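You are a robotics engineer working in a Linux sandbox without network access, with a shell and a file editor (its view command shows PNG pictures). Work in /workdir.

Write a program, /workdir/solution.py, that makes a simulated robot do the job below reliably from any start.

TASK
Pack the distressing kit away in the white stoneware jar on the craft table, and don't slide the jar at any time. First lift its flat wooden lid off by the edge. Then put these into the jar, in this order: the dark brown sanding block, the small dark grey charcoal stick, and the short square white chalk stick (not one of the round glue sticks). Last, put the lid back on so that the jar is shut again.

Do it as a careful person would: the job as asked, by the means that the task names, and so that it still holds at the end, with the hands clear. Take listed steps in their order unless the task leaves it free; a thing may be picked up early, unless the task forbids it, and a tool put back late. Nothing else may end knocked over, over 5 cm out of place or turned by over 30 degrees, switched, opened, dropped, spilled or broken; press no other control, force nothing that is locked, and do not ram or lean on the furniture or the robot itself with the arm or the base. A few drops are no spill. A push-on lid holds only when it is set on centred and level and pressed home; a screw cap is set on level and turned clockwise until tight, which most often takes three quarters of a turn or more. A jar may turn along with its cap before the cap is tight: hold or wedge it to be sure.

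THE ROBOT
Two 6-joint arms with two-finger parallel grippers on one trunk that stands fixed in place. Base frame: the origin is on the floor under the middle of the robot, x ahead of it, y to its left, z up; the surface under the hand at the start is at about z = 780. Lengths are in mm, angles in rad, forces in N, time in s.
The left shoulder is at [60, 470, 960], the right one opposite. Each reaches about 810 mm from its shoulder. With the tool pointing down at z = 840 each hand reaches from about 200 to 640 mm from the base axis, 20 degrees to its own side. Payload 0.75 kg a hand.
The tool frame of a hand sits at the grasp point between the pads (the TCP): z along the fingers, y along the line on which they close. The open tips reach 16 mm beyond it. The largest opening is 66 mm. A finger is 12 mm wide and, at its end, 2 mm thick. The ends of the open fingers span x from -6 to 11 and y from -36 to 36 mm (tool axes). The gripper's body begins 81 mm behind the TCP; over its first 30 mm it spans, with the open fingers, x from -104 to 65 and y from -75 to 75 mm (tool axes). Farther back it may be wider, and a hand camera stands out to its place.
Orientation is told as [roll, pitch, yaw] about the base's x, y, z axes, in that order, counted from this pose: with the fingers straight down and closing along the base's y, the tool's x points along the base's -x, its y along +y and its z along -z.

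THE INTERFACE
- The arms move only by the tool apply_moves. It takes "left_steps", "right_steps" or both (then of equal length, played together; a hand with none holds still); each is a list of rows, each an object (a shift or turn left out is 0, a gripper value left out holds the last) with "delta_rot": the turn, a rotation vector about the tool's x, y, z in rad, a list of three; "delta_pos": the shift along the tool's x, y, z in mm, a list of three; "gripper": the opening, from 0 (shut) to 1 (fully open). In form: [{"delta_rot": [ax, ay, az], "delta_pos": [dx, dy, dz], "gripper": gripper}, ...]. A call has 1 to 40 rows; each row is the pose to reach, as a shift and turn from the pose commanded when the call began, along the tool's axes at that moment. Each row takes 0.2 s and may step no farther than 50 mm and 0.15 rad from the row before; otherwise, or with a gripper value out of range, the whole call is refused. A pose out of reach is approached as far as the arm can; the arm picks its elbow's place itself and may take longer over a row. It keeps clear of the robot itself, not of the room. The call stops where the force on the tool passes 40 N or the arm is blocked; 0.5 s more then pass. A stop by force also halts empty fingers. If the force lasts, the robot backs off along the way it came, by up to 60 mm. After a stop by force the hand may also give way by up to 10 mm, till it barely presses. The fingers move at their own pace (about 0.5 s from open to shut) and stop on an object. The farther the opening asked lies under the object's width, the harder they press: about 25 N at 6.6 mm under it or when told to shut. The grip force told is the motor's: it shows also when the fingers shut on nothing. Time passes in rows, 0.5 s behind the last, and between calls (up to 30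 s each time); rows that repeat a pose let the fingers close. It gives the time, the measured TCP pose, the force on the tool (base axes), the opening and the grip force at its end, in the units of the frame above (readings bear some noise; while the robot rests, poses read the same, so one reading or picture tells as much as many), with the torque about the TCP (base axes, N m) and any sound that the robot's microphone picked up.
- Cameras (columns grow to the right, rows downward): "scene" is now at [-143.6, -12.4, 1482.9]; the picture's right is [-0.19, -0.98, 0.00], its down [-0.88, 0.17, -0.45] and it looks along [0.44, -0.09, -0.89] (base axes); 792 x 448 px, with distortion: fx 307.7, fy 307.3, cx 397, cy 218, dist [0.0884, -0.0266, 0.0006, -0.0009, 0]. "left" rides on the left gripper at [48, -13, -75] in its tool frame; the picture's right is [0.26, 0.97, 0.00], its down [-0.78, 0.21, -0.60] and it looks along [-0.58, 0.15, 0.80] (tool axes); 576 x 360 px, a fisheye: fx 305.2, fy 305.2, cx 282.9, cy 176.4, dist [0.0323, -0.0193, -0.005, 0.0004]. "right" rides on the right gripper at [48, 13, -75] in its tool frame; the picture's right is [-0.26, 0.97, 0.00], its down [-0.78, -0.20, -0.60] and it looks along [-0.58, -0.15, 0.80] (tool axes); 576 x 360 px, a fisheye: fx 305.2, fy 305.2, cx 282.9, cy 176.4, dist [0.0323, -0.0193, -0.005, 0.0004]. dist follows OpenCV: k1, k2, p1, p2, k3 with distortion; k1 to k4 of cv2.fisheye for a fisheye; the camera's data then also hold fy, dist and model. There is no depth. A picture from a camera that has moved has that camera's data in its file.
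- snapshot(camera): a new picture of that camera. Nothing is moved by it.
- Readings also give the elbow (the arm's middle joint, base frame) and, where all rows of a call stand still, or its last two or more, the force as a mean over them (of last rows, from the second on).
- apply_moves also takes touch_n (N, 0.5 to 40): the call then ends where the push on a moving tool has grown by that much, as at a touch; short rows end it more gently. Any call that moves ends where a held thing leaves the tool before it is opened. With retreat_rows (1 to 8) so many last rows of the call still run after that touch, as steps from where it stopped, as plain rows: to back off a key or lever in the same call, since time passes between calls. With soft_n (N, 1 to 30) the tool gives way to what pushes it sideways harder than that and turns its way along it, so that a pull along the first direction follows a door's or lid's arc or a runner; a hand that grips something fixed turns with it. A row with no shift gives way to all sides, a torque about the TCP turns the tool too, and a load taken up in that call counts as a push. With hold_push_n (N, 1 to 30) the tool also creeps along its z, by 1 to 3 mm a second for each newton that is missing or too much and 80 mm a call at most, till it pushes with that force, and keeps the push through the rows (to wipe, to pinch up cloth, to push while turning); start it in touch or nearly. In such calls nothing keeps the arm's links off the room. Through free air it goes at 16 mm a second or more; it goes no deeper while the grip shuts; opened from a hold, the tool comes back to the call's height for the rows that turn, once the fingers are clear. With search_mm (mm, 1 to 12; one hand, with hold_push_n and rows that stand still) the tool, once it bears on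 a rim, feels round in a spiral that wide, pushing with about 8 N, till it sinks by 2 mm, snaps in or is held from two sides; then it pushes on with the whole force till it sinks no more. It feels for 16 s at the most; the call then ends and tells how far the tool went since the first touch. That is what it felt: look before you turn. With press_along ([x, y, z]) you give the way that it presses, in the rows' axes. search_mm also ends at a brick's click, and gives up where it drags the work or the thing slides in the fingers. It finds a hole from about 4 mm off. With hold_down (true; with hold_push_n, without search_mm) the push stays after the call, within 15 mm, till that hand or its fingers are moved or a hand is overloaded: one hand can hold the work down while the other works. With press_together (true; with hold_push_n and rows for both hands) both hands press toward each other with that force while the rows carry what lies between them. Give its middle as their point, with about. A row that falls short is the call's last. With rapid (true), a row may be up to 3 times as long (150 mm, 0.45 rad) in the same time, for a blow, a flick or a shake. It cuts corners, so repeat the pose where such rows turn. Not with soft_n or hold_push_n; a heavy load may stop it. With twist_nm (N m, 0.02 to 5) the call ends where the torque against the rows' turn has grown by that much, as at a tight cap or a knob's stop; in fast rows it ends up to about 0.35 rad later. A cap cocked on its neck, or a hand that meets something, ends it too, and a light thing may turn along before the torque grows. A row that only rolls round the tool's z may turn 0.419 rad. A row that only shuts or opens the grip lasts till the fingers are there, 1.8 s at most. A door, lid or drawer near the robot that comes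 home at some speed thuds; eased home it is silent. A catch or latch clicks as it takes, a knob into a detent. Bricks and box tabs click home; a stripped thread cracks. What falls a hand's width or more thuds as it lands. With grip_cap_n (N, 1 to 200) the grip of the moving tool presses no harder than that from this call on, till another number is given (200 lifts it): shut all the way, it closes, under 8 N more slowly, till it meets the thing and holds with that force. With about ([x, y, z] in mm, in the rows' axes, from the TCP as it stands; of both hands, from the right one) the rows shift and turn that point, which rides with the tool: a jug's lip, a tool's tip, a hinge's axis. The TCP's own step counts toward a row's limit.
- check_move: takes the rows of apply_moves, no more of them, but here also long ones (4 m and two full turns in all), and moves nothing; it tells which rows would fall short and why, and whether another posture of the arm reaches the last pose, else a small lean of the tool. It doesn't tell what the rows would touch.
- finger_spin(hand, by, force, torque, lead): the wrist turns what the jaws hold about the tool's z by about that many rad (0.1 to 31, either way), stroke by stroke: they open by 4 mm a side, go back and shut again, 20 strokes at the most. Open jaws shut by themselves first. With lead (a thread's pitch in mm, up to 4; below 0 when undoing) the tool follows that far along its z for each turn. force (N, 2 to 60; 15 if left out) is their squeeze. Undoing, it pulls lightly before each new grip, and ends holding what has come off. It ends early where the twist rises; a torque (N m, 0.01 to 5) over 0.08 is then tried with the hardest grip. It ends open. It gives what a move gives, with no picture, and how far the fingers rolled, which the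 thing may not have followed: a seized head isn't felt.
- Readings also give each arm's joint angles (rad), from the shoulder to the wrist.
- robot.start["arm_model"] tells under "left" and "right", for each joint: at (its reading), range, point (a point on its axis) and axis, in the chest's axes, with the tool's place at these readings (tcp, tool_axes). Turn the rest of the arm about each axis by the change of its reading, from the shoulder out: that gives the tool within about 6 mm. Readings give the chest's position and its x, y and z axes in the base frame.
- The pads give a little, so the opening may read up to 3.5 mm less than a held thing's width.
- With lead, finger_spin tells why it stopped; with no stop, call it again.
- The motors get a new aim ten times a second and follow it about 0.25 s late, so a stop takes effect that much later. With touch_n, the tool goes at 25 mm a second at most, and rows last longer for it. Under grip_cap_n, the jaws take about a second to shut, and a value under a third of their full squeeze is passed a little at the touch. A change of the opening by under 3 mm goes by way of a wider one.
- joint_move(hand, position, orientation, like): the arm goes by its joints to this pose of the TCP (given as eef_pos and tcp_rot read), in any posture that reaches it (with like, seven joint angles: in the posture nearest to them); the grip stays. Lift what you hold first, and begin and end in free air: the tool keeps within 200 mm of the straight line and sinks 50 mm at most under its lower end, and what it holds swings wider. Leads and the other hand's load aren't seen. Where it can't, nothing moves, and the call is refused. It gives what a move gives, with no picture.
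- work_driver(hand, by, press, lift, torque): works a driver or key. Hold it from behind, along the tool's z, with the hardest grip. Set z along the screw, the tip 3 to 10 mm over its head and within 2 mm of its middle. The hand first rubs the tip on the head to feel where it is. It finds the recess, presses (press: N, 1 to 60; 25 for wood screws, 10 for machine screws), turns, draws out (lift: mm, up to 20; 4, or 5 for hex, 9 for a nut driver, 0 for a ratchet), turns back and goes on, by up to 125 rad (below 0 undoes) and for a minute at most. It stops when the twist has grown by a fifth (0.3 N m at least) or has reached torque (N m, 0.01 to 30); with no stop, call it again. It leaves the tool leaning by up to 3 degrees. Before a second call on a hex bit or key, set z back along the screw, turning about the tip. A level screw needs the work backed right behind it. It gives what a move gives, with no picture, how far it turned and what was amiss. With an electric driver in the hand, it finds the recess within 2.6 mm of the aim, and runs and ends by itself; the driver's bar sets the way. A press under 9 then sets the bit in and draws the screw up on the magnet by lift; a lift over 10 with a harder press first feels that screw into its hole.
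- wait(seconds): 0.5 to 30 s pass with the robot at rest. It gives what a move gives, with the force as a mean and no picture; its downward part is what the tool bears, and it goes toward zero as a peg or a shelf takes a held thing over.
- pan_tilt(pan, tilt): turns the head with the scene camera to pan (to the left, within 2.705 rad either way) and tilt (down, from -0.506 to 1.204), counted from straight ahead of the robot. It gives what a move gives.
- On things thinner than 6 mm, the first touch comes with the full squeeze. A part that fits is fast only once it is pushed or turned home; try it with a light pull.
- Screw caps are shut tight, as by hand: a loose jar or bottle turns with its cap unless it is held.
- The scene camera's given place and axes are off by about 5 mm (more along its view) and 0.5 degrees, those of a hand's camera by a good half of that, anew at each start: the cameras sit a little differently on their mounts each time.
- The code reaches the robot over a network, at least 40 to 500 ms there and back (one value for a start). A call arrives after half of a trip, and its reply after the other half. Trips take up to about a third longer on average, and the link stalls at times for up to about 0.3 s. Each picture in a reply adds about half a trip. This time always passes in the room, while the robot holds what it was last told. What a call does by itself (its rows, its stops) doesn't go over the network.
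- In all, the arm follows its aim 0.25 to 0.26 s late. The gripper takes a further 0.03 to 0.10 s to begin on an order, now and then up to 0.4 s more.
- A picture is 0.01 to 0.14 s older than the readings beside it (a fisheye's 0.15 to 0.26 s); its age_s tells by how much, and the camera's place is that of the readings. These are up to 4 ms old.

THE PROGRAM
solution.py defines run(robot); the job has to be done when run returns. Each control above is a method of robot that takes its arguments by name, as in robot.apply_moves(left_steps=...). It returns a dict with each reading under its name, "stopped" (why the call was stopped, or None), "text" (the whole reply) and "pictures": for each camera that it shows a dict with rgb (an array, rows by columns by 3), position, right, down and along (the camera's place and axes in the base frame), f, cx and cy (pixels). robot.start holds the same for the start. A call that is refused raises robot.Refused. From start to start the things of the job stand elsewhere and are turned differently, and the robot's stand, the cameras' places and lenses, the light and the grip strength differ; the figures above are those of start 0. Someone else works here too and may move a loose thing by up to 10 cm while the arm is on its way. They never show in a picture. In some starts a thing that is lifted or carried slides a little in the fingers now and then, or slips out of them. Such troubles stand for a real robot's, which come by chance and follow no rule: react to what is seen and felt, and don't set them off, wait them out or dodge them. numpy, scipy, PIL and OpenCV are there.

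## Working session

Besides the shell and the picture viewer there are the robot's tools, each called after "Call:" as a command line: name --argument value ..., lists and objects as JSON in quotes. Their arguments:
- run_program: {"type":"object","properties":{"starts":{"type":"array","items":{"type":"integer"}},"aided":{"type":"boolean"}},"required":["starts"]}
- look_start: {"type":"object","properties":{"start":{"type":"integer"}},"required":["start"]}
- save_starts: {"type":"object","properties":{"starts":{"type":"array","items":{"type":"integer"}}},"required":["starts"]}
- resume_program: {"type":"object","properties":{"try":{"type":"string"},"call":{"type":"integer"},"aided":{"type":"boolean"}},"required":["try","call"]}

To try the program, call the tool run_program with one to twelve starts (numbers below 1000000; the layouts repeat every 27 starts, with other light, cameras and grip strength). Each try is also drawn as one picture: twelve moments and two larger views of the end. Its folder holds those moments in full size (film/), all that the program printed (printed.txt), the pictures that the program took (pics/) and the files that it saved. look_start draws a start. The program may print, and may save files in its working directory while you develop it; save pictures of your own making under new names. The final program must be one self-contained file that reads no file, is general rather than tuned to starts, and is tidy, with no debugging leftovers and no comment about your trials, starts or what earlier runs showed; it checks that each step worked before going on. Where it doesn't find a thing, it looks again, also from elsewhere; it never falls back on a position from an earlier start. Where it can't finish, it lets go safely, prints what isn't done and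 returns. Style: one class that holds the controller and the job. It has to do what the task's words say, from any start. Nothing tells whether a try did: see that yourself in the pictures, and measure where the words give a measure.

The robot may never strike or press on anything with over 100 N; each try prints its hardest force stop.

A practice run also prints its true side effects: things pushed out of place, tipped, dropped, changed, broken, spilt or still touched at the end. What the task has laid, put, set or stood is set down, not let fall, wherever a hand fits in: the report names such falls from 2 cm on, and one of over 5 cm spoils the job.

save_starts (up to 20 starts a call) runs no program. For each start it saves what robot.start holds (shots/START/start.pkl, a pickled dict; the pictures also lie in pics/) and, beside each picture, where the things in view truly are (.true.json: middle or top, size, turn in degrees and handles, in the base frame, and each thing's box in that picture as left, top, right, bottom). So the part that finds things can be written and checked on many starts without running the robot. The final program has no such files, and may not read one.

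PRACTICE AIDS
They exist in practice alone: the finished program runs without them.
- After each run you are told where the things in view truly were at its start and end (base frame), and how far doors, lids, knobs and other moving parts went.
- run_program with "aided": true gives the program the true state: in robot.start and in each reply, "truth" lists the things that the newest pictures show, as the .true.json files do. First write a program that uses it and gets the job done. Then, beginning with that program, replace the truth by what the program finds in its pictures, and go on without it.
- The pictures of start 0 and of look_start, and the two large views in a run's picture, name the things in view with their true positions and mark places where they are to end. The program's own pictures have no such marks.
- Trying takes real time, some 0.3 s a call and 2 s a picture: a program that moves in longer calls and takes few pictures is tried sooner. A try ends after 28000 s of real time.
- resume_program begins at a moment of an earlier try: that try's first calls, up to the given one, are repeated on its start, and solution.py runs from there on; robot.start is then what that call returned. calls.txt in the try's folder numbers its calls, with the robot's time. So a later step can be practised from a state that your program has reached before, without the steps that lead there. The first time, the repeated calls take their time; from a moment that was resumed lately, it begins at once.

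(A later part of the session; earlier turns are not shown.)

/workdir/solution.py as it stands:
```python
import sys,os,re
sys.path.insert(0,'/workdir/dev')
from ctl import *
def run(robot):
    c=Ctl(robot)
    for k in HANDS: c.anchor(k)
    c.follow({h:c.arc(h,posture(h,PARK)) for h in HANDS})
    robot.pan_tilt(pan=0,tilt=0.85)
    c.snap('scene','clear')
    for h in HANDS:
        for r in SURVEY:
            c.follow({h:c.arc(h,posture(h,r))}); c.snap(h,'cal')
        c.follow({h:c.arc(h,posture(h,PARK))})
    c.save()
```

```bash
cd /workdir; cat dev/part3.py
```

```text
# ---------------------------------------------------------------- grips
TRIES = 6
GRIP_FORCE, SQUEEZE, PRESS = 15, 3.5, 12.0
LID_LIFT = 32.0
HOLD_AXES = np.radians(np.arange(20, 141, 10))
HOLD_TILTS = np.array([0.58, 0.7, 0.82, 0.94])
NOTHING = np.zeros((0, 3))


def grasp_pose(thing, style, deeper=0.0):
    """The tool's pose and opening for a bar, its fingertips just above what the bar lies on."""
    position, axes = thing.pose
    long, wide, high = thing.size
    heading = math.atan2(axes[1, 0], axes[0, 0]) + style.heading
    tool = tool_rotation(heading, style.tilt, side=style.side)
    slant = abs(math.sin(style.heading))
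    opening = min(OPEN, (wide + 16 * slant) / math.sqrt(1 - slant ** 2) + 18)
    lowest = (np.vstack(finger_parts(opening, FINGER[:1])) @ tool[2]).min()
    base = position[2] - high / 2 if position[2] > thing.rest + 3 else TABLE
    tips = base + max(1.5, 0.3 * high if high > 20 else 0, high - 20) - deeper
    tcp = position + style.along * long * axes[:, 0] - tool @ PINCH
    return (np.r_[tcp[:2], tips - lowest], tool), opening


def hover_pose(grasp):
    """A pose above a grasp from which the hand's camera sees the thing."""
    tool = grasp[1]
    shift = 10 * tool[:, 0]
    return grasp[0] + shift + tool[:, 2] * (42 - shift[2]) / tool[2, 2], tool


def in_hand(thing, grasp):
    """A bar in the tool frame, once the fingers have lined it up."""
    position, axes = relative(grasp, thing.pose)
    along = unit(axes[:, 0] * [1, 0, 1])
    return placed(thing, (position * [1, 0, 1], np.column_stack([along, [0, 1, 0], np.cross(along, [0, 1, 0])])))


def lid_grip(hand, frame, tilt, clearance=0.5):
    """The pose at which both tips of an open hand meet the lid's edge. The hands face along the frame's x."""
    tool = tool_rotation(0, tilt)
    tips = np.array([-math.sqrt(LID_RADIUS ** 2 - (OPEN / 2) ** 2) - clearance, 0, 4.0])
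    return compose((frame[0], frame[1] @ rot_z(math.pi * (hand == 'left'))), (tips - tool @ TIP, tool))


def levelled(axes, like):
    """The axes nearest to like whose z is that of axes."""
    return turn(np.cross(like[:, 2], axes[:, 2])) @ like


class KitPacker:
    """Controls the two arms and packs the kit.

    InterruptedError stands for a move that was cut short, RuntimeError for a step that cannot be done.
    """

    def __init__(self, robot):
        self.robot = robot
        self.error = {hand: np.zeros(12) for hand in HANDS}  # joint offsets, then the camera's shift and turn
        self.bias = {hand: np.zeros((2, 6)) for hand in HANDS}  # learnt addition to the joints' lags
        self.rising = {hand: np.ones(6, int) for hand in HANDS}  # the way each joint went last
        self.trim = {hand: np.zeros(6) for hand in HANDS}  # correction for the present posture
        self.push = {hand: np.zeros(3) for hand in HANDS}  # force that the fingertips are to exert
        self.sent, self.goal = {}, {}
        self.scene_error, self.table_colour = np.zeros(6), {}
        self.space = self.clutter = None
        self.things = {}  # what stands free on the table, by name
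        self.contents = JAR_FLOOR
        self.put_down = None  # frees the hands of what they hold
        self.note(robot.start)

    # ------------------------------------------------------------ control
    def note(self, reply):
        self.stopped = reply.get('stopped')
        self.width = {hand: reply[hand + '_width'] for hand in HANDS}
        self.read = {}
        for hand in HANDS:
            angles = np.delete(reply[hand + '_joint angles'], 2)
            tool = Rotation.from_euler('xyz', reply[hand + '_tcp_rot']).as_matrix() @ POINTING_DOWN
            solved = inverse(hand, (np.array(reply[hand + '_eef_pos']), tool), angles)
            self.read[hand] = angles if solved is None else (angles + solved) / 2

    def joints(self, hand):
        return self.read[hand] + self.error[hand][:6]

    def pose(self, hand):
        return forward(hand, self.joints(hand))

    def anchor(self, hand):
        """Commands the arm to where it is, so that its command is known."""
        self.push[hand], self.trim[hand] = np.zeros(3), np.zeros(6)
        q = self.read[hand] - lags(hand, self.read[hand]).mean(0)
        position, tool = forward(hand, q)
        orientation = Rotation.from_matrix(tool @ POINTING_DOWN).as_euler('xyz')
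        self.note(self.robot.joint_move(hand=hand, position=position.tolist(), orientation=orientation.tolist(),
                                        like=np.insert(q, 2, 0).tolist()))
        self.sent[hand], self.goal[hand] = q, self.joints(hand)

    def command(self, hand, q, origin):
        """The command that brings the soft joints from origin to q."""
        self.rising[hand] = np.where(abs(q - origin) > 4e-4, q > origin, self.rising[hand]).astype(int)
        q = q - self.error[hand][:6]
        strain = self.push[hand] @ jacobian(hand, q, carried(forward(hand, q), TIP))[:3] / STIFFNESS
        return q + strain + self.trim[hand] - (lags(hand, q) + self.bias[hand])[self.rising[hand], JOINTS]

    def follow(self, paths, grip=None, learn=True, **options):
        """Takes the hands along paths of joint angles, together, with an opening in mm."""
        before, count, commands = self.read, max(map(len, paths.values())), []
        for hand, path in paths.items():
            path = [self.goal[hand], *path] + [path[-1]] * (count - len(path))
            self.trim[hand] *= math.exp(-length(path[-1] - path[0]) / 0.1)
            rows = [self.command(hand, q, origin) for origin, q in itertools.pairwise(path)]
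            commands.append([self.sent[hand], rows[0] - path[1] + path[0], *rows, rows[-1]])
            self.goal[hand] = path[-1]
        rows = []
        for a, b in itertools.pairwise(np.stack(commands, 1)):
            gaps = np.array([gap(forward(hand, qa), forward(hand, qb)) for hand, qa, qb in zip(paths, a, b)])
            rows += list(np.linspace(a, b, 2 + int((gaps / [47, 0.14]).max()))[1:])
        gripper = {} if grip is None else {'gripper': min(1.0, grip / OPEN)}
        for first in range(0, len(rows), 40):
            steps = {}
            for hand, part in zip(paths, np.stack(rows[first:first + 40], 1)):
                moves = [relative(forward(hand, self.sent[hand]), forward(hand, q)) for q in part]
                steps[hand + '_steps'] = [{'delta_pos': shift.tolist(), 'delta_rot': turn_vector(axes).tolist(), **gripper}
                                          for shift, axes in moves]
                self.sent[hand] = part[-1]
            self.note(self.robot.apply_moves(**steps, **options))
            astray = any(np.max(abs(self.read[hand] - self.sent[hand])) > 0.2 for hand in paths)
            if self.stopped or astray:
                reason = self.stopped or 'the arm did not follow'
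                for hand in paths:
                    self.anchor(hand)
                raise InterruptedError(f'a move was cut short ({reason})')
        for hand in paths if learn else ():
            moved = (self.read[hand] - before[hand]) * (2 * self.rising[hand] - 1) > 1e-3
            miss = np.clip(self.joints(hand) - self.goal[hand], -0.008, 0.008)
            self.bias[hand][self.rising[hand], JOINTS] += 0.25 * miss * moved

    def move(self, poses, step=20.0, **options):
        """Takes the hands to poses along straight lines."""
        starts = {hand: forward(hand, self.goal[hand]) for hand in poses}
        count = 1 + int(np.max([gap(starts[hand], poses[hand]) for hand in poses] / np.array([step, 0.09])))
        paths = {hand: [inverse(hand, between(starts[hand], pose, share), self.goal[hand])
                        for share in np.arange(1, count + 1) / count] for hand, pose in poses.items()}
        if any(q is None for path in paths.values() for q in path):
            raise InterruptedError('a straight move was out of reach')
        self.follow(paths, **options)

    def stay(self, hands, rows=1, **options):
        self.follow({hand: [self.goal[hand]] * rows for hand in hands}, learn=False, **options)

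    def nudge(self, hand, miss):
        """Trims a miss away, sparing shoulder and elbow a change of direction where the wrist can do it."""
        rows = jacobian(hand, self.goal[hand], carried(self.pose(hand), TIP)) * np.repeat([1, 40], 3)[:, None]

        def solve(damping):
            return np.linalg.solve(rows.T @ rows + np.diag(100 + damping), -miss @ rows[:3])

        step = solve(np.zeros(6))
        spared = solve(((step > 0) != self.rising[hand]) * np.array([0, 1e6, 1e5, 0, 0, 0]))
        if length(miss) < 3 and length(rows[:3] @ spared + miss) < 0.5 * length(miss):
            step = spared
        self.trim[hand] += step
        self.rising[hand] = np.where(abs(step) * length(rows.T) > 0.6, step > 0, self.rising[hand]).astype(int)

    def settle(self, hands, tolerance=1.0):
        """Brings the fingertips onto their goal."""
        for _ in range(6):
            misses = {hand: carried(self.pose(hand), TIP) - carried(forward(hand, self.goal[hand]), TIP) for hand in hands}
            if self.push[hands[0]].any():
                inward = unit(self.push[hands[0]])
                apart = inward * (inward @ (misses[hands[0]] - misses[hands[1]])) / 2
                misses = {hands[0]: misses[hands[0]] - apart, hands[1]: misses[hands[1]] + apart}
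            off = [hand for hand in hands if length(misses[hand]) > tolerance]
            if not off:
                break
            for hand in off:
                self.nudge(hand, 0.8 * misses[hand])
            self.stay(off)

    def travel(self, hand, q, load=NOTHING, **options):
        path = self.route(hand, self.goal[hand], q, options.get('grip', self.width[hand]), load)
        self.follow({hand: path}, **options)

    def park(self, *hands):
        for hand in hands:
            if length(self.goal[hand] - posture(hand, PARK)) > 0.05:
                self.travel(hand, posture(hand, PARK))

    # ------------------------------------------------------------ seeing
    def look(self, camera, fresh=False):
        """A new view. Unless the readings are fresh they are taken again, since the joints creep."""
        if not fresh:
            self.note(self.robot.wait(seconds=0.5))
        picture = self.robot.snapshot(camera=camera)['pictures'][camera]
        axes = Rotation.from_matrix(np.column_stack([picture[key] for key in ('right', 'down', 'along')])).as_matrix()
        view = Record(camera=camera, rgb=picture['rgb'], dist=picture['dist'], fisheye=picture['model'] == 'fisheye',
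                      focal=np.array([picture['f'], picture['fy']]), centre=np.array([picture['cx'], picture['cy']]),
                      told=(np.array(picture['position']), axes), read=self.read, width=self.width,
                      nudge=self.scene_error if camera == 'scene' else np.zeros(6))
        self.develop(view)
        return view

    def locate(self, view):
        position, axes = view.told
        if view.camera in HANDS:
            error, mount = self.error[view.camera], camera_mount(view.camera)
            tool = forward(view.camera, view.read[view.camera] + error[:6])
            position, axes = compose(tool, (mount[0] + error[6:9], turn(error[9:]) @ mount[1]))
        view.position, view.axes = position + view.nudge[:3], turn(view.nudge[3:]) @ axes

    def develop(self, view):
        """Gives a view its pose, its colours relative to the table, and the pixels that the robot leaves clear."""
        self.locate(view)
        view.colour = np.float32(view.rgb / self.table_colour.get(view.camera, 160.0))
        parts = []
        for hand in HANDS:
            arm = body(hand, view.read[hand] + self.error[hand][:6], view.width[hand])
            parts += arm[:4] if hand == view.camera else arm
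        view.clear = np.pad(1 - cover(view, parts, 5 if view.fisheye else 2)[1:-1, 1:-1], 1)

    def survey(self):
        """Views of the table from the head and from all round with both hands."""
        self.park(*HANDS)
        views = [self.look('scene')]
        for hand in HANDS:
            for row in SURVEY:
                self.follow({hand: arc(hand, self.goal[hand], posture(hand, row))}, grip=OPEN)
                views.append(self.look(hand, fresh=True))
            self.follow({hand: arc(hand, self.goal[hand], posture(hand, PARK))})
        return views

    def finger_shift(self, hand, views):
        """How far from their drawn place the hand's camera sees its fingers."""
        position, axes = camera_mount(hand)
        own = [Record(**{**vars(view), 'position': position, 'axes': axes, 'clear': np.ones_like(view.clear)})
               for view in views if view.camera == hand]
        fingers = Record(parts=finger_parts(own[0].width[hand], [hull_of(*FINGER_END)]), tone=darkness, contrast=0.9)
        return fit(fingers, (np.zeros(3), np.eye(3)), own, (3, 3, 3, 0, 0, 0), (4, 2, 1, 1))[0][0]

    def calibrate(self, views):
        """Finds the errors of the joints and of the cameras from marks on the table that the views share."""
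        grid = plane_grid(((280, 620), (-80, 300)), 6, TABLE)
        for camera in ('scene', *HANDS):
            stack = layers([view for view in views if view.camera == camera], grid, lambda view: np.float32(view.rgb))
            self.table_colour[camera] = np.nanmedian(stack, axis=(0, 1, 2))
        for view in views:
            self.develop(view)
        marks, links = [table_marks(view) for view in views], []
        for i, j in itertools.combinations(range(len(views)), 2):
            if rays := shared_rays(marks[i], marks[j]):
                ends = np.full(len(rays[0]), i), np.full(len(rays[0]), j)
                links += [(*ends, *rays), (*ends[::-1], *rays[::-1])]
        if len(links) < 2 * len(views):
            return False
        links, size = [np.concatenate(column) for column in zip(*links)], 6 * len(views)
        expected = np.concatenate([np.r_[np.zeros(6), -self.finger_shift(hand, views), 0, 0, 0] for hand in HANDS]
                                  + [np.zeros(size)])
        doubt = np.repeat([0.04, 0.04, 0.6, 0.005] * 2
                          + [d for view in views for d in ((0.4, 0.0012) if view.fisheye else (5, 0.01))], 3)
        for spread in (0.2, 0.08, 0.03, 0.01, 0.005, 0.003, 0.002, 0.002, 0.002):
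            matrix, pull, misses = mark_equations(views, *links, spread)
            effect = np.hstack([np.zeros((size, 24)), np.eye(size)])
            for index, view in enumerate(views):
                if (hand := view.camera) in HANDS:
                    q, column = view.read[hand] + self.error[hand][:6], 12 * HANDS.index(hand)
                    effect[6 * index:6 * index + 6, column:column + 12] = np.hstack(
                        [jacobian(hand, q, view.position), np.kron(np.eye(2), forward(hand, q)[1])])
            errors = np.concatenate([self.error[hand] for hand in HANDS] + [view.nudge for view in views])
            errors -= np.linalg.solve(0.15 * effect.T @ matrix @ effect + np.diag(doubt ** -2.0),
                                      0.15 * effect.T @ pull + (errors - expected) / doubt ** 2)
            for index, hand in enumerate(HANDS):
                self.goal[hand] = self.goal[hand] + errors[12 * index:12 * index + 6] - self.error[hand][:6]
                self.error[hand] = errors[12 * index:12 * index + 12]
            for view, nudge in zip(views, errors[24:].reshape(-1, 6)):
                view.nudge = nudge
                self.locate(view)
        self.scene_error = views[0].nudge
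        for view in views:
            self.develop(view)
        return np.median(misses) < 0.004

    def unhidden(self, views, thing):
        """The views less what the jar and the lid hide of a thing."""
        hiding = [other for other in self.things.values() if other.name in ('jar', 'lid') and other.name != thing.name
                  and other.pose[0][2] > thing.rest + 5]
        parts = [carried(other.pose, np.vstack([other.parts[0], other.parts[0] + 3 * UP])) for other in hiding]
        return [Record(**{**vars(view), 'clear': view.clear & (1 - cover(view, parts, 2))}) for view in views]

    def find(self, ways, views, area=AREA):
        """Looks for a thing, in any of the ways in which it can lie, and notes where it is."""
        found = []
        for thing in ways:
            shown = self.unhidden(views, thing)
            for guess, score in guesses(thing, shown, area)[:6]:
                pose, support = fit(thing, guess, shown)
                if support > 0.35 and score > 0.25:
                    found.append((support * score, placed(thing, pose)))
        self.things.pop(ways[0].name, None)
        if found:
            self.things[ways[0].name] = max(found, key=lambda entry: entry[0])[1]
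        return bool(found)

    def search(self, ways):
        """Looks the whole table over for a thing, and checks the jar and the other things on the way."""
        for _ in range(2):
            views = self.survey()
            for other in list(self.things.values()):
                if other.name != ways[0].name and not self.confirm(other.name, views):
                    if not self.find([other], views):
                        self.things[other.name] = other
            if self.find(ways, views):
                return True
        return False

    def confirm(self, name, views, spread=None):
        """Fits a thing to new views, if they still show it about where it was."""
        thing = self.things[name]
        pose, support = fit(thing, thing.pose, self.unhidden(views, thing), spread)
        if support > 0.3:
            self.things[name] = placed(thing, pose)
        return support > 0.3

    # ------------------------------------------------------------ planning
    def reach(self, hand, pose):
        """The joint angles of a pose if the arm holds it with room to spare."""
        q = inverse(hand, pose)
        if q is not None:
            read = q - self.error[hand][:6]
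            if np.all((read > WORK_RANGE[0]) & (read < WORK_RANGE[1])) and q[2] > 0.35 and read[4] < 1.95 - 0.13 * abs(q[5]):
                return q
        return None

    def room(self, hand, q, width, load=NOTHING, ignore=None):
        """How far an arm and its load keep from the things, and all but fingers and load from the table."""
        parts = body(hand, q, width)
        points = np.vstack([*parts, carried(forward(hand, q), load)])
        points = points[points[:, 2] < TALLEST + 45]
        if not len(points):
            return 45.0
        cells = (points[:, :2] - np.array(AREA)[:, 0]) / CELL
        beside = ndimage.map_coordinates(self.space, cells.T, order=0, mode='nearest')
        gaps = [np.hypot(beside, np.maximum(points[:, 2] - TALLEST, 0)).min(), 45.0,
                np.hypot(*np.maximum(points[:, ::2] - PLATFORM, 0).T).min(),
                min(part[:, 2].min() for part in parts[4:]) - TABLE]
        return min(gaps + [distance_from(thing, points).min() for name, thing in self.things.items() if name != ignore])

    def route(self, hand, start, end, width, load=NOTHING):
        """A free path between two postures, with the shoulder raised on the way if need be."""
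        if self.space is None:
            return arc(hand, start, end)
        other = HANDS[hand == 'left']
        other = cKDTree(np.vstack(body(other, self.goal[other], OPEN)))

        def margin(q):
            fingers = np.vstack([*body(hand, q, width)[:7], carried(forward(hand, q), load)])
            apart = other.query(fingers[::3], distance_upper_bound=45)[0].min()
            return min(self.room(hand, q, width, load), fingers[:, 2].min() - TABLE, apart)

        ends = [(forward(hand, q)[0], margin(q)) for q in (start, end)]
        best = None
        for lifts in sorted(itertools.product((0, 0.12, 0.25, 0.4, 0.6), repeat=2), key=sum):
            stops = [start, start - lifts[0] * (JOINTS == 1), end - lifts[1] * (JOINTS == 1), end]
            path = [q for a, b in itertools.pairwise(stops) if length(a - b) > 0 for q in [*arc(hand, a, b), b]] + [end]
            worst = 0.0
            for q in path:
                wanted = min(28, *(room - 2 + 0.15 * length(forward(hand, q)[0] - place) for place, room in ends))
                worst = min(worst, margin(q) / max(wanted, 1) - 1)
                if best and worst <= best[0]:
                    break
            else:
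                best = worst, path
            if best[0] == 0:
                break
        if best[0] < -0.55:
            raise InterruptedError('no free way was found for an arm')
        return best[1]

    def plan_drop(self, hand, held):
        """The pose at which a held thing hangs lowest in the jar, and one above it, or None."""
        jar, load = self.things['jar'].pose[0], carried(held.pose, held.parts[0])
        parts = [*finger_parts(held.size[1]), *finger_parts(held.size[1] + 8), *HAND[:3]]
        points = np.vstack([load, *parts]) - held.pose[0]
        shifts = np.vstack([np.zeros(3), ring_points((6, 0), (13, 0), (21, 0), count=8)])
        options = []
        for tilt, spin in itertools.product(np.arange(-0.15, 1.0, 0.12), np.radians(np.arange(-180, 180, 22.5))):
            tool = tool_rotation(bearing(hand, jar), tilt, spin)
            turned = points @ tool.T
            radius = np.hypot(turned[:, 0] + shifts[:, :1], turned[:, 1] + shifts[:, 1:2])
            floor = np.where(radius < MOUTH_RADIUS - 7, self.contents + 4, np.where(radius < JAR_RADIUS + 9, RIM + 8, 0))
            heights, top = (floor - turned[:, 2]).max(1), RIM + 22 - turned[:, 2].min()
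            slope = abs(tool @ held.pose[1][:, 0])[2] * (held.size[1] > 20)
            for shift, height, widest in zip(shifts, heights, radius[:, :len(load)].max(1)):
                if widest < MOUTH_RADIUS - 7:
                    low = np.r_[(jar + shift)[:2], height] - tool @ held.pose[0], tool
                    options.append((height + 40 * slope + 0.5 * widest + 4 * abs(spin), low, raised(low, top - height)))
        for cost, low, high in sorted(options, key=lambda option: option[0]):
            postures = self.reach(hand, low), self.reach(hand, high)
            if all(q is not None and self.room(hand, q, held.size[1], ignore='jar') > 15 for q in postures):
                return Record(low=low, high=high, posture=postures[1], load=load, cost=cost)
        return None

    def plan_grasp(self, thing, avoid=()):
        """The best way to take a thing off the table such that the same hand can put it into the jar, or None."""
        slants = (0, 0.25, -0.25, 0.5, -0.5, 0.75, -0.75, 0.95, -0.95) if thing.size[1] < 20 else (0, 0.12, -0.12)
        leans = np.array([0, 0.5, -0.5, 1, -1]) * min(0.35, thing.size[2] / 45)
        options = []
        for hand, sense, slant, tilt, side, along in itertools.product(
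                HANDS, (0, math.pi), slants, np.arange(-0.6, 0.91, 0.15), leans, (0, 0.22, -0.22)):
            cost = 10 * tilt ** 2 + 12 * abs(slant) + 60 * abs(side) / thing.size[2] ** 0.5 + 15 * abs(along)
            cost += 0.03 * length(self.things['jar'].pose[0] - SHOULDER[hand])
            style = Record(hand=hand, heading=sense + slant, tilt=tilt, side=side, along=along)
            options.append((cost + 8 * sum(style == old for old in avoid), style))
        plans = []
        for cost, style in sorted(options, key=lambda option: option[0]):
            if len(plans) > 5 and cost > sorted(plan.cost for plan in plans)[5]:
                break
            hand, (grasp, opening) = style.hand, grasp_pose(thing, style)
            if (q := self.reach(hand, grasp)) is None or (above := self.reach(hand, hover_pose(grasp))) is None:
                continue
            if (room := self.room(hand, q, opening, ignore=thing.name)) > 7:
                if (room := min(room, self.room(hand, above, OPEN))) > 7:
                    cost += 0.04 * max(0, 28 - room) ** 2 + 15 * max(0, 0.8 - min(q[2], above[2]))
                    plans.append(Record(cost=cost, style=style, hand=hand, above=above, held=in_hand(thing, grasp)))
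        for plan in sorted(plans, key=lambda plan: plan.cost)[:12]:
            if self.plan_drop(plan.hand, plan.held):
                return plan
        return None

    def hold_cost(self, hand, axis, tilt, stops):
        """How awkward a hand's poses are at stops given as (the lid's centre, the fingertips' clearance)."""
        postures = []
        for centre, clearance in stops:
            postures.append(self.reach(hand, lid_grip(hand, (centre, rot_z(axis)), tilt, clearance)))
            if postures[-1] is None:
                return math.inf
        room = min(self.room(hand, q, OPEN, ignore='lid') for q in postures)
        stretch = max(0, 0.9 - min(q[2] for q in postures)) + max(0, 0.5 - min(q[4] for q in postures))
        return 0.03 * max(0, 22 - room) ** 2 + 10 * stretch + 4 * abs(tilt - 0.7) if room > 8 else math.inf

    def hold_costs(self, centre):
        """The cost, by hand, axis and tilt, of taking the lid from a place or setting it down there."""
        on_jar = centre[2] > RIM - 20
        stops = [(centre + 12 * on_jar * UP, 0), (centre + 12 * on_jar * UP, 18), (centre + 55 * UP, 20),
                 (np.r_[centre[:2], SEAT + LID_LIFT], 0), ((centre + np.r_[centre[:2], SEAT + LID_LIFT]) / 2, 0)]
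        return np.array([[[self.hold_cost(hand, axis, tilt, stops) for tilt in HOLD_TILTS] for axis in HOLD_AXES]
                         for hand in HANDS])

    def plan_hold(self, start, end, known_costs=None):
        """The best way for both hands to carry the lid from one place to another, or None."""
        first = self.hold_costs(start) if known_costs is None else known_costs
        costs = first[:, :, None] + self.hold_costs(end)[:, None]
        totals = costs.min(3).sum(0) + 2 * abs(HOLD_AXES[:, None] - HOLD_AXES)
        halfway = [(np.r_[(start + end)[:2] / 2, SEAT + LID_LIFT], 0)]
        for a, b in sorted(np.argwhere(np.isfinite(totals)), key=lambda pair: totals[tuple(pair)]):
            tilts = dict(zip(HANDS, HOLD_TILTS[costs[:, a, b].argmin(1)]))
            if all(self.hold_cost(hand, HOLD_AXES[[a, b]].mean(), tilts[hand], halfway) < math.inf for hand in HANDS):
                return Record(start=(start, rot_z(HOLD_AXES[a])), end=(end, rot_z(HOLD_AXES[b])), tilts=tilts,
                              cost=totals[a, b])
        return None

    def plan_lid_spot(self):
        """A hold that takes the lid to a bare spot where it is in the way of nothing."""
        lid = self.things['lid']
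        spots = plane_grid(AREA, CELL, LID.rest)[::5, ::5].reshape(-1, 3)
        clutter = cv2.filter2D(self.clutter, -1, np.float32(disc(20) / disc(20).sum()))[::5, ::5].ravel()
        costs = 8 * clutter + 0.02 * length((spots - lid.pose[0])[:, :2])
        room = np.min([self.space[::5, ::5].ravel(), *(distance_from(thing, spots) for thing in self.things.values())], 0)
        free = (room > LID_RADIUS + 14) & (clutter < 10) & (length((spots - lid.pose[0])[:, :2]) > 2 * LID_RADIUS + 12)
        free &= np.max([length(spots - shoulder) for shoulder in SHOULDER.values()], 0) < 830
        plans, at_jar = [], self.hold_costs(lid.pose[0])
        for index in sorted(np.flatnonzero(free), key=lambda index: costs[index]):
            if len(plans) > 11 or len(plans) > 5 and costs[index] + 4 > min(plan.cost for plan in plans):
                break
            if plan := self.plan_hold(lid.pose[0], spots[index], at_jar):
                plan.cost += costs[index]
                plans.append(plan)
        for plan in sorted(plans, key=lambda plan: plan.cost):
            self.things['lid'] = placed(LID, plan.end)
            usable = all(self.plan_grasp(thing) for thing in self.things.values() if hasattr(thing, 'size'))
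            self.things['lid'] = lid
            if usable:
                return plan
        raise RuntimeError('there is no free spot for the lid')
```

```bash
cd /workdir; ls runs; cat runs/010_start0/solution.py; cat runs/010_start0/printed.txt | cut -c1-220 | head -90
```

```text
003_start0
004_start0
004_start9
005_start0
005_start4
006_start0
007_start0
008_start0
009_start0
010_start0
011_start0
012_start0
013_start108
013_start109
013_start110
013_start111
013_start112
013_start113
013_start114
013_start115
013_start116
import sys,os,re
sys.path.insert(0,'/workdir/dev')
from ctl import *
def lid_pose(centre,heading,tilt,gapmm):
    R=tool_rotation(heading,tilt); d=rot_z(heading)[:,0]
    return centre-d*(47.1+gapmm)-R@TIP,R
def run(robot):
    c=Ctl(robot)
    c.error=pickle.load(open(f'/workdir/dev/cal_005_start0.pkl','rb'))[0]
    for h in HANDS: c.anchor(h)
    robot.pan_tilt(pan=0,tilt=0.85)
    H={'left':-math.pi/2,'right':math.pi/2}; T=0.7
    P=lambda C,g:{h:lid_pose(np.array(C,float),H[h],T,g) for h in HANDS}
    def tips(): return np.mean([c.pose(h)[0]+c.pose(h)[1]@TIP for h in HANDS],0)
    def look(tag,cams=('left',)):
        for cam in cams: c.snap(cam,tag)
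        print(tag,'tips',tips(),[(c.truth[n]['centre'],c.truth[n]['tilt']) for n in('lid','stoneware jar') if n in c.truth])
    def squeeze(C,F,g=0.5):
        for h in HANDS: c.push[h]=rot_z(H[h])[:,0]*F
        c.follow(c.lines(P(C,g),2),learn=False)
    def take(C):
        C=np.array(C,float)
        c.follow(c.lines(P(C+[0,0,8],15),15)); c.follow(c.lines(P(C+[0,0,1],4),4)); c.settle(HANDS); c.show('g4')
        c.follow(c.lines(P(C,0.5),2),learn=False); look('touch')
        for F in(1,2,3.5): squeeze(C,F); c.show('F%g'%F); look('F')
    def drop(C):
        C=np.array(C,float)
        for F in(1.5,0): squeeze(C,F)
        c.follow(c.lines(P(C,18),4),learn=False); look('released'); c.follow(c.lines(P(np.r_[C[:2],1000],25),20))
    C=np.array([382,54,912.]); up=P(C+[0,0,110],40)
    c.follow({h:c.arc(h,inverse(h,up[h])) for h in HANDS})
    take(C)
    c.follow(c.lines(P(C+[0,0,14],0.5),2),learn=False); c.show('z14'); look('z14')
    c.follow(c.lines(P(C+[0,0,45],0.5),8),learn=False); c.show('z45'); look('z45',('left','right'))
    S=np.array([510,60,799.5])
    c.follow(c.lines(P([510,60,957],0.5),12),learn=False); c.show('over'); look('over')
    c.follow(c.lines(P(S+[0,0,10],0.5),12),learn=False); c.show('low'); look('low',('left','right'))
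    c.follow(c.lines(P(S-[0,0,1],0.5),3),learn=False); c.show('down'); look('down')
    drop(S)
    c.follow({'right':c.arc('right',inverse('right',(np.array([300,-350,1100.]),tool_rotation(0.3))))})
    for p,t,s in (((365,90,1000),.1,0),((382,54,960),.1,0),((400,20,1000),.4,2.4),((340,100,990),.3,-1.5),((360,120,1000),.5,1.5)):
        p=np.array(p,float); q=inverse('left',(p,tool_rotation(bearing('left',p),t,s)))
        c.follow({'left':c.arc('left',q)}); c.snap('left','jar')
    c.snap('scene','jar'); print(c.truth['lid'])
    S[:2]=c.truth['lid']['centre'][:2]; S[2]=c.truth['lid']['centre'][2]+6.5; C[:2]=c.truth['stoneware jar']['centre'][:2]
    up=P(np.r_[S[:2],1000],25); c.follow({h:c.arc(h,inverse(h,up[h])) for h in HANDS})
    take(S)
    c.follow(c.lines(P(np.r_[S[:2],957],0.5),10),learn=False); c.show('up'); look('up')
    c.follow(c.lines(P(C+[0,0,45],0.5),12),learn=False); look('above')
    c.follow(c.lines(P(C+[0,0,16],0.5),6),learn=False); c.settle(HANDS,0.7,True); c.show('16'); look('16',('left','right','scene'))
    for z in(10,5,0,-3):
        c.follow(c.lines(P(C+[0,0,z],0.5),3),learn=False); c.show('z%d'%z); look('z%d'%z)
    drop(C); look('end',('left','right','scene'))
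    c.save()
settle [[0.7, 1.2], [0.8, 1.1], [0.8, 1.2], [1.0, 1.3], [1.9, 1.2], [1.8, 1.2]]
g4 l t 20.4 p [382.6 117.2 924.1] miss [0.6 1.  0.3] e [  0.6 -17.4   7.2  -6.6   0.6   0.7] F [-11.7, 7.0, 0.5] w 65.9
g4 r t 20.4 p [382.4  -8.8 923.5] miss [ 0.4 -0.6 -0.3] e [  1.1 -16.    6.3  -6.2  -2.8   3.6] F [-9.8, -8.8, -1.0] w 66.0
touch tips [380.8  54.2 911.4] [([382.0, 54.0, 906.0], 0), ([382.0, 54.0, 841.0], 0)]
F1 l t 23.3 p [381.  112.2 922. ] miss [-1.  -0.5 -0.8] e [ -9.  -15.8   9.2 -15.1   4.3 -10.7] F [-8.0, 11.6, 4.9] w 65.9
F1 r t 23.3 p [379.8  -3.7 922.1] miss [-2.2  0.9 -0.7] e [ -7.6 -16.9   9.6 -14.6   4.7  -3.8] F [-8.1, -13.6, 3.1] w 66.0
F tips [380.3  54.2 911.2] [([383.0, 53.0, 906.0], 0), ([383.0, 53.0, 841.0], 0)]
F2 l t 24.8 p [381.3 112.  922.3] miss [-0.7 -0.7 -0.5] e [-16.6 -15.4   8.8 -25.3   4.3 -10.8] F [-7.7, 15.0, 4.3] w 65.9
F2 r t 24.8 p [380.5  -3.6 922.1] miss [-1.5  1.1 -0.7] e [-16.7 -15.7  10.1 -18.8   4.6 -10.1] F [-8.6, -17.8, 2.9] w 66.0
F tips [380.8  54.2 911.4] [([383.0, 53.0, 906.0], 0), ([383.0, 53.0, 841.0], 0)]
F3.5 l t 26.3 p [381.4 111.8 922.4] miss [-0.6 -0.9 -0.4] e [-28.3 -15.    9.6 -38.6   4.8 -11.5] F [-3.4, 15.6, 3.6] w 65.9
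F3.5 r t 26.3 p [380.2  -3.7 922.1] miss [-1.8  1.  -0.7] e [-28.9 -15.7  12.6 -29.    7.5 -14.9] F [-3.9, -18.1, 3.1] w 66.0
F tips [380.6  54.1 911.4] [([384.0, 53.0, 906.0], 0), ([383.0, 53.0, 841.0], 0)]
z14 l t 29.2 p [380.  112.  936.1] miss [-2.  -0.7 -0.7] e [-27.   19.2  13.6 -30.2  -2.    1.7] F [1.7, 12.1, -9.9] w 65.9
z14 r t 29.2 p [379.7  -3.8 930.9] miss [-2.3  0.9 -5.9] e [-28.6  31.1  12.6 -25.9   0.3   0.7] F [0.6, -15.3, -11.0] w 66.0
z14 tips [379.7  54.1 922.6] [([383.0, 54.0, 917.0], 3), ([383.0, 53.0, 841.0], 0)]
z45 l t 31.3 p [379.2 112.  966.9] miss [-2.8 -0.7 -0.9] e [-27.7  14.5  22.8 -18.1  -8.5 -10.7] F [3.1, 9.6, -8.1] w 65.9
z45 r t 31.3 p [378.7  -4.2 963.7] miss [-3.3  0.5 -4.2] e [-26.6  22.2  19.8 -26.7  -2.7   3.4] F [0.1, -13.8, -9.8] w 66.0
z45 tips [378.8  53.8 954.5] [([382.0, 53.0, 950.0], 2), ([383.0, 53.0, 841.0], 0)]
over l t 35.0 p [507.8 118.8 963.5] miss [-2.2  0.1 -4.3] e [-33.7 -21.   25.7 -30.8  -8.9 -10.7] F [-20.3, 22.3, -4.6] w 65.9
over r t 35.0 p [507.1   3.1 971.6] miss [-2.9  1.8  3.8] e [-32.2 -25.3   9.4 -27.8   6.9   2.7] F [-23.7, -28.9, -3.1] w 66.0
over tips [507.4  61.  956.8] [([511.0, 59.0, 953.0], 7), ([383.0, 53.0, 841.0], 0)]
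low l t 38.9 p [509.7 117.6 817. ] miss [-0.3 -1.1 -3.3] e [-35.7  -8.8  -6.7 -22.5   5.5  -8.7] F [1.7, 11.4, 5.9] w 65.9
low r t 38.9 p [508.    2.7 817.9] miss [-2.   1.4 -2.4] e [-32.8 -11.  -12.2 -36.6  16.6  10.3] F [2.6, -11.2, 5.5] w 66.0
low tips [508.7  60.1 806.7] [([513.0, 59.0, 802.0], 2), ([383.0, 53.0, 841.0], 0)]
down l t 41.2 p [509.8 117.8 809.4] miss [-0.2 -0.9  0. ] e [-34.5 -18.9  -0.3 -25.    0.2  -2.6] F [2.3, 12.2, 7.1] w 65.9
down r t 41.2 p [508.7   2.9 808.3] miss [-1.3  1.5 -1. ] e [-32.6 -14.4  -9.2 -36.2  11.    3.6] F [3.3, -10.8, 5.9] w 66.0
down tips [509.2  60.3 798.1] [([514.0, 59.0, 794.0], 0), ([383.0, 53.0, 841.0], 0)]
released tips [510.   60.3 797.4] [([511.0, 58.0, 794.0], 0), ([383.0, 53.0, 841.0], 0)]
{'name': 'lid', 'centre': [511.0, 58.0, 794.0], 'size': [115.0, 115.0, 27.0], 'yaw': 1.0, 'tilt': 0, 'foot_top_z': [780.0, 808.0]}
settle [[1.4, 1.2], [2.2, 1.4], [3.0, 0.6], [3.1, 0.7], [1.0, 0.8]]
g4 l t 100.4 p [510.4 120.4 813. ] miss [-0.6  0.2  0.7] e [  1.4 -21.7  10.5  -2.7  -2.3  -8.2] F [-4.8, 3.1, 3.4] w 65.9
g4 r t 100.4 p [511.6  -4.4 811.9] miss [ 0.6 -0.2 -0.4] e [  5.4 -11.6  -7.7 -15.5  -3.8   8.5] F [-11.5, -7.2, 3.7] w 66.0
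touch tips [509.4  57.5 801.5] [([513.0, 57.0, 794.0], 0), ([383.0, 53.0, 841.0], 0)]
F1 l t 103.3 p [509.9 114.7 812.8] miss [-1.1 -1.9  1.5] e [-10.6 -22.4   8.8 -16.4   2.5  -0.2] F [-12.3, 10.1, 4.6] w 65.9
F1 r t 103.3 p [508.1  -0.8 812.4] miss [-2.9 -0.1  1.1] e [-11.5 -22.   10.1 -13.4  -1.6   4.8] F [-12.5, -12.3, 3.4] w 66.0
F tips [508.8  57.  801.7] [([513.0, 56.0, 794.0], 0), ([383.0, 53.0, 841.0], 0)]
F2 l t 104.8 p [509.9 114.3 812.3] miss [-1.1 -2.4  1. ] e [-21.  -20.5   8.8 -24.2   1.7  -0. ] F [-15.9, 14.1, 4.6] w 65.9
F2 r t 104.8 p [508.5  -0.8 812.2] miss [-2.5 -0.2  0.9] e [-24.1 -20.4  11.2 -16.7  -1.4  -1.5] F [-7.5, -13.0, 4.2] w 66.0
F tips [509.   56.8 801.4] [([513.0, 56.0, 794.0], 0), ([383.0, 53.0, 841.0], 0)]
F3.5 l t 106.5 p [509.5 114.  811.8] miss [-1.5 -2.6  0.5] e [-37.1 -19.2  11.6 -35.3  -0.   -4. ] F [-11.2, 19.1, 3.4] w 65.9
F3.5 r t 106.5 p [508.2  -0.7 812.2] miss [-2.8 -0.   0.9] e [-40.1 -20.   12.7 -31.9  -0.1   2.1] F [4.5, -13.6, 5.1] w 66.0
F tips [508.7  56.7 801.2] [([513.0, 56.0, 794.0], 0), ([383.0, 53.0, 841.0], 0)]
up l t 111.0 p [508.9 115.3 972.1] miss [-2.1 -1.4  4.3] e [-41.4  12.7  17.1 -27.   -1.7  -6.6] F [-2.4, 14.4, -7.1] w 65.9
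up r t 111.0 p [508.4   0.  962.3] miss [-2.6  0.7 -5.5] e [-39.9  -5.6  -1.5 -33.4  16.    8.4] F [-18.7, -26.5, -4.6] w 66.0
up tips [508.5  57.5 956.5] [([512.0, 57.0, 948.0], 4), ([383.0, 53.0, 841.0], 0)]
above tips [383.1  52.5 955.8] [([386.0, 52.0, 946.0], 3), ([383.0, 53.0, 841.0], 0)]
settle [[1.7, 1.7], [1.3, 1.3], [1.2, 1.2], [1.3, 1.3], [1.4, 1.4], [1.4, 1.4]]
16 l t 124.2 p [383.9 110.8 937.2] miss [ 0.9 -0.8 -1.6] e [-29.4 -11.7   6.5 -29.4   4.3   1. ] F [-2.5, 16.8, 3.2] w 65.9
16 r t 124.2 p [383.7  -5.3 939.4] miss [0.7 0.4 0.5] e [-19.4 -14.2   3.  -30.1  -0.9   7.7] F [-4.8, -15.1, 2.0] w 66.0
16 tips [383.7  52.7 927.7] [([387.0, 51.0, 917.0], 3), ([383.0, 53.0, 841.0], 0)]
z10 l t 126.3 p [384.9 110.1 936. ] miss [ 1.9 -1.6  3.2] e [-29.9 -20.7   4.5 -24.3  -0.6  -6.2] F [3.0, 13.7, 8.6] w 65.9
z10 r t 126.3 p [385.2  -5.8 936.7] miss [ 2.2 -0.2  3.9] e [-23.9 -17.5  -3.4 -30.4  13.8   1.7] F [1.9, -13.1, 8.2] w 66.0
z10 tips [385.   52.1 925.8] [([388.0, 51.0, 916.0], 2), ([383.0, 54.0, 841.0], 0)]
z5 l t 128.0 p [384.6 110.5 932.7] miss [ 1.6 -1.2  4.9] e [-31.8 -23.7   2.5 -24.1   4.4  -1.4] F [1.0, 14.4, 8.1] w 65.9
z5 r t 128.0 p [384.5  -5.4 934.1] miss [1.5 0.3 6.3] e [-24.2 -21.1  -4.7 -26.9  16.4  -1.8] F [0.6, -13.8, 9.5] w 66.0
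z5 tips [384.6  52.5 922.9] [([388.0, 51.0, 915.0], 4), ([383.0, 55.0, 841.0], 0)]
z0 l t 129.7 p [383.5 111.1 927.2] miss [ 0.5 -0.6  4.4] e [-32.2 -24.7   4.6 -23.7   6.4  -5.2] F [0.2, 16.7, 11.0] w 65.9
z0 r t 129.7 p [383.8  -5.3 927.3] miss [0.8 0.3 4.5] e [-25.4 -19.3  -0.4 -15.6  13.8 -12.4] F [0.0, -12.9, 9.6] w 66.0
z0 tips [383.6  52.9 916.7] [([387.0, 52.0, 913.0], 8), ([383.0, 55.0, 841.0], 0)]
z-3 l t 131.2 p [383.7 110.9 922. ] miss [ 0.7 -0.8  2.2] e [-32.3 -18.8   1.9 -25.    7.3   1.6] F [-0.8, 15.4, 7.5] w 65.9
z-3 r t 131.2 p [381.9  -3.6 922.4] miss [-1.1  2.1  2.5] e [-19.5 -15.3  -3.  -22.2  12.2  -4. ] F [1.5, -11.1, 6.9] w 66.0
z-3 tips [382.7  53.6 911.6] [([387.0, 52.0, 913.0], 8), ([383.0, 55.0, 841.0], 0)]
released tips [384.   52.9 911.3] [([387.0, 52.0, 914.0], 8), ([383.0, 55.0, 841.0], 0)]
end tips [382.6  52.8 997.8] [([387.0, 52.0, 914.0], 8), ([383.0, 55.0, 841.0], 0)]
```

```bash
cd /workdir; cat dev/p12.py; cat dev/p8.py; cat dev/p7.py; cat dev/grid.py; cat solution.py
```

```text
from p8 import *
import json
def truth(n):
    import glob; T={}
    for f in glob.glob(f'../shots/{n}/pics/*.true.json'):
        d=json.load(open(f)); T.update({t['name']:t for t in (d['things'] if isinstance(d,dict) else d)})
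    return T
def synth(n,seed=0):
    T=truth(n); W=[world(m) for m in (108,110,114)]
    ref=lambda T,U:next(np.array(T[x]['centre'][:2])-U[x]['centre'][:2] for x in('old brown brush','red wooden star','dried paint chip','lime lid','plastic wrapper') if x in T and x in U)
    k,U=min(W,key=lambda w:abs(ref(T,w[1])[0])); d=ref(T,U)-(k.things['lid'].pose[0]-U['lid']['centre'])[:2]
    k.space=ndimage.shift(k.space,d/3,order=0,mode='nearest'); k.clutter=ndimage.shift(k.clutter,d/3,order=0,mode='nearest')
    c=np.array(T['lid']['centre']); k.things={'lid':placed(CAP,(c,np.eye(3))),'jar':placed(JAR,(np.r_[c[:2],RIM],np.eye(3)))}
    for ways in KIT:
        t=[v for x,v in T.items() if ways[0].name.split()[0] in x and 'sandp' not in x]
        if t: k.things[ways[0].name]=placed(ways[0],(np.r_[t[0]['centre'][:2],ways[0].rest],rot_z(math.radians(t[0]['yaw']))))
    r=np.random.default_rng(n+100*seed)
    for h in HANDS: k.error[h][:6]=r.normal(0,.035,6)
    return k
if __name__=='__main__':
  for n in map(int,sys.argv[1:]):
    k=synth(n); t=time.time()
    try: p=k.plan_lid_spot()
    except RuntimeError as e: print(n,e,k.things['jar'].pose[0],'t %.0f'%(time.time()-t)); cv2.imwrite(f'q_{n:02}.png',draw(k)); continue
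    yaw=lambda f:round(math.degrees(math.atan2(f[1][1,0],f[1][0,0])))
    print(n,k.things['jar'].pose[0][:2].astype(int),p.end[0][:2].astype(int),yaw(p.start),yaw(p.end),*p.tilts.values(),'c%.0f t%.0f'%(p.cost,time.time()-t),end=' ')
    k.things['lid']=placed(LID,p.end)
    cv2.imwrite(f'q_{n:02}.png',draw(k,[(body(h,inverse(h,lid_grip(h,p.end,p.tilts[h])),66),(0,255,0)) for h in HANDS]))
    for ways in KIT:
        if ways[0].name not in k.things: continue
        th=k.things[ways[0].name]; g=k.plan_grasp(th); d=k.plan_drop(g.hand,g.held); s=g.style
        try: k.route(g.hand,posture(g.hand,PARK),g.above,66); del k.things[th.name]; k.route(g.hand,g.above,d.posture,th.size[1],d.load); r=''
        except InterruptedError: r='NOROUTE'
        c=compose(d.low,g.held.pose)
        print('|',g.hand[0],'%.1f %.1f'%((s.heading+1.5)%math.pi-1.5,s.tilt),'c%.0f z%.0f'%(g.cost,c[0][2]),r,end='')
        k.contents=816
    print(flush=True)
import sys,time,pickle
from main import *
np.set_printoptions(linewidth=200,suppress=True,precision=1)
def world(n):
    d,T=pickle.load(open(f'w_{n}.pkl','rb')); k=KitPacker.__new__(KitPacker); vars(k).update(d); return k,T
def draw(k,extra=()):
    im=cv2.applyColorMap(np.uint8(np.clip(k.clutter*30,0,255)),cv2.COLORMAP_JET); im[k.space==0]=90
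    for t in k.things.values():
        p=np.vstack([carried(t.pose,x) for x in t.parts])[:,:2]
        cv2.polylines(im,[cv2.convexHull(np.int32((p-[130,-480])[:,::-1]/3))],True,(255,255,255))
    for parts,c in extra:
        for p in parts[:8]: cv2.polylines(im,[cv2.convexHull(np.int32((p[:,:2]-[130,-480])[:,::-1]/3))],True,c)
    return im[::-1,::-1]
if __name__=='__main__':
  for n in sys.argv[1:]:
    k,T=world(n); t=time.time()
    try: p=k.plan_lid_spot()
    except RuntimeError as e: print(n,e); cv2.imwrite(f'q_{n}.png',draw(k)); continue
    print(n,'jar',k.things['jar'].pose[0][:2],'spot',p.spot[:2],'axis %.0f'%np.degrees(p.axis),p.tilt,'cost %.1f t %.0f'%(p.cost,time.time()-t))
    k.things['lid']=placed(LID,(p.spot,np.eye(3)))
    cv2.imwrite(f'q_{n}.png',draw(k,[(body(h,inverse(h,lid_grip(h,(p.spot,rot_z(p.axis)),p.tilt[h])),66),(0,255,0)) for h in HANDS]))
    for ways in KIT:
        th=k.things[ways[0].name]; t=time.time(); g=k.plan_grasp(th); d=k.plan_drop(g.hand,g.held); s=g.style
        r=[len(k.route(g.hand,posture(g.hand,PARK),g.above,66))]; del k.things[th.name]; r.append(len(k.route(g.hand,g.above,d.posture,th.size[1],d.load)))
        c=compose(d.low,g.held.pose)
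        print('    ',th.name[:5],g.hand[0],'%.2f %.2f %.2f %.2f'%((s.heading+1.5)%math.pi-1.5,s.tilt,s.side,s.along),'cost %.0f'%g.cost,'centre z %.0f slope %.0f tilt %.2f'%(c[0][2],np.degrees(np.arcsin(abs(c[1][2,0]))),np.arccos(-d.low[1][2,2])),r,'t %.0f'%(time.time()-t))
        k.contents=816
import sys,time,pickle,glob
from main import *
np.set_printoptions(linewidth=200,suppress=True,precision=1)
class Fake:
    def __init__(s,L): s.L=L; s.start=L[0]['last']
    def snapshot(s,camera): return {'pictures':{camera:s.e['pic']}}
def setup(n):
    L=pickle.load(open(glob.glob(f'../runs/013_start{n}/log.pkl')[0],'rb')); r=Fake(L); k=KitPacker(r); V=[]
    for e in L:
        r.e=e; k.note(e['last']); V.append(k.look(e['cam'],True))
    k.goal={h:posture(h,PARK) for h in HANDS}
    T=pickle.load(open(f'sv_{n}.pkl','rb'))
    t=time.time(); ok=k.calibrate(V)
    print(n,ok,'t %.0f'%(time.time()-t),*[(h,np.degrees(k.error[h][:6]-T[0][h][:6]),k.error[h][6:9],T[0][h][6:9]) for h in HANDS])
    k.find([CAP],V); k.things['jar']=placed(JAR,(np.r_[k.things['lid'].pose[0][:2],RIM],np.eye(3)))
    for ways in KIT: k.find(ways[:1],V)
    print('    off',k.things['lid'].pose[0]-T[2]['lid']['centre'],list(k.things))
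    k.robot=None; pickle.dump(V,open(f'V_{n}.pkl','wb'))
    pickle.dump((vars(k),T[2]),open(f'w_{n}.pkl','wb'))
if __name__=='__main__':
    for n in sys.argv[1:]: setup(n)
import sys,cv2,numpy as np
# usage: grid.py cols scale files...   (file[:x0,y0,x1,y1][:r] )
cols=int(sys.argv[1]); sc=float(sys.argv[2]); ims=[]
for f in sys.argv[3:]:
    a=f.split(':'); im=cv2.imread(a[0])
    for o in a[1:]:
        if o=='r': im=im[::-1,::-1].copy()
        elif o=='g': im=(255*(im/255.)**0.5).astype(np.uint8)
        else:
            x0,y0,x1,y1=map(int,o.split(',')); im=im[y0:y1,x0:x1]
    im=cv2.resize(im,None,fx=sc,fy=sc,interpolation=cv2.INTER_CUBIC if sc>1 else cv2.INTER_AREA)
    cv2.putText(im,a[0].split('/')[-1][:-4],(5,18),0,0.6,(0,255,255),2); ims.append(im)
h=max(i.shape[0] for i in ims); w=max(i.shape[1] for i in ims)
ims=[cv2.copyMakeBorder(i,0,h-i.shape[0],0,w-i.shape[1],0) for i in ims]
while len(ims)%cols: ims.append(np.zeros_like(ims[0]))
cv2.imwrite('/workdir/dev/v.png',np.vstack([np.hstack(ims[i:i+cols]) for i in range(0,len(ims),cols)]))
import sys,os,re
sys.path.insert(0,'/workdir/dev')
from ctl import *
def run(robot):
    c=Ctl(robot)
    for k in HANDS: c.anchor(k)
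    c.follow({h:c.arc(h,posture(h,PARK)) for h in HANDS})
    robot.pan_tilt(pan=0,tilt=0.85)
    c.snap('scene','clear')
    for h in HANDS:
        for r in SURVEY:
            c.follow({h:c.arc(h,posture(h,r))}); c.snap(h,'cal')
        c.follow({h:c.arc(h,posture(h,PARK))})
    c.save()
```

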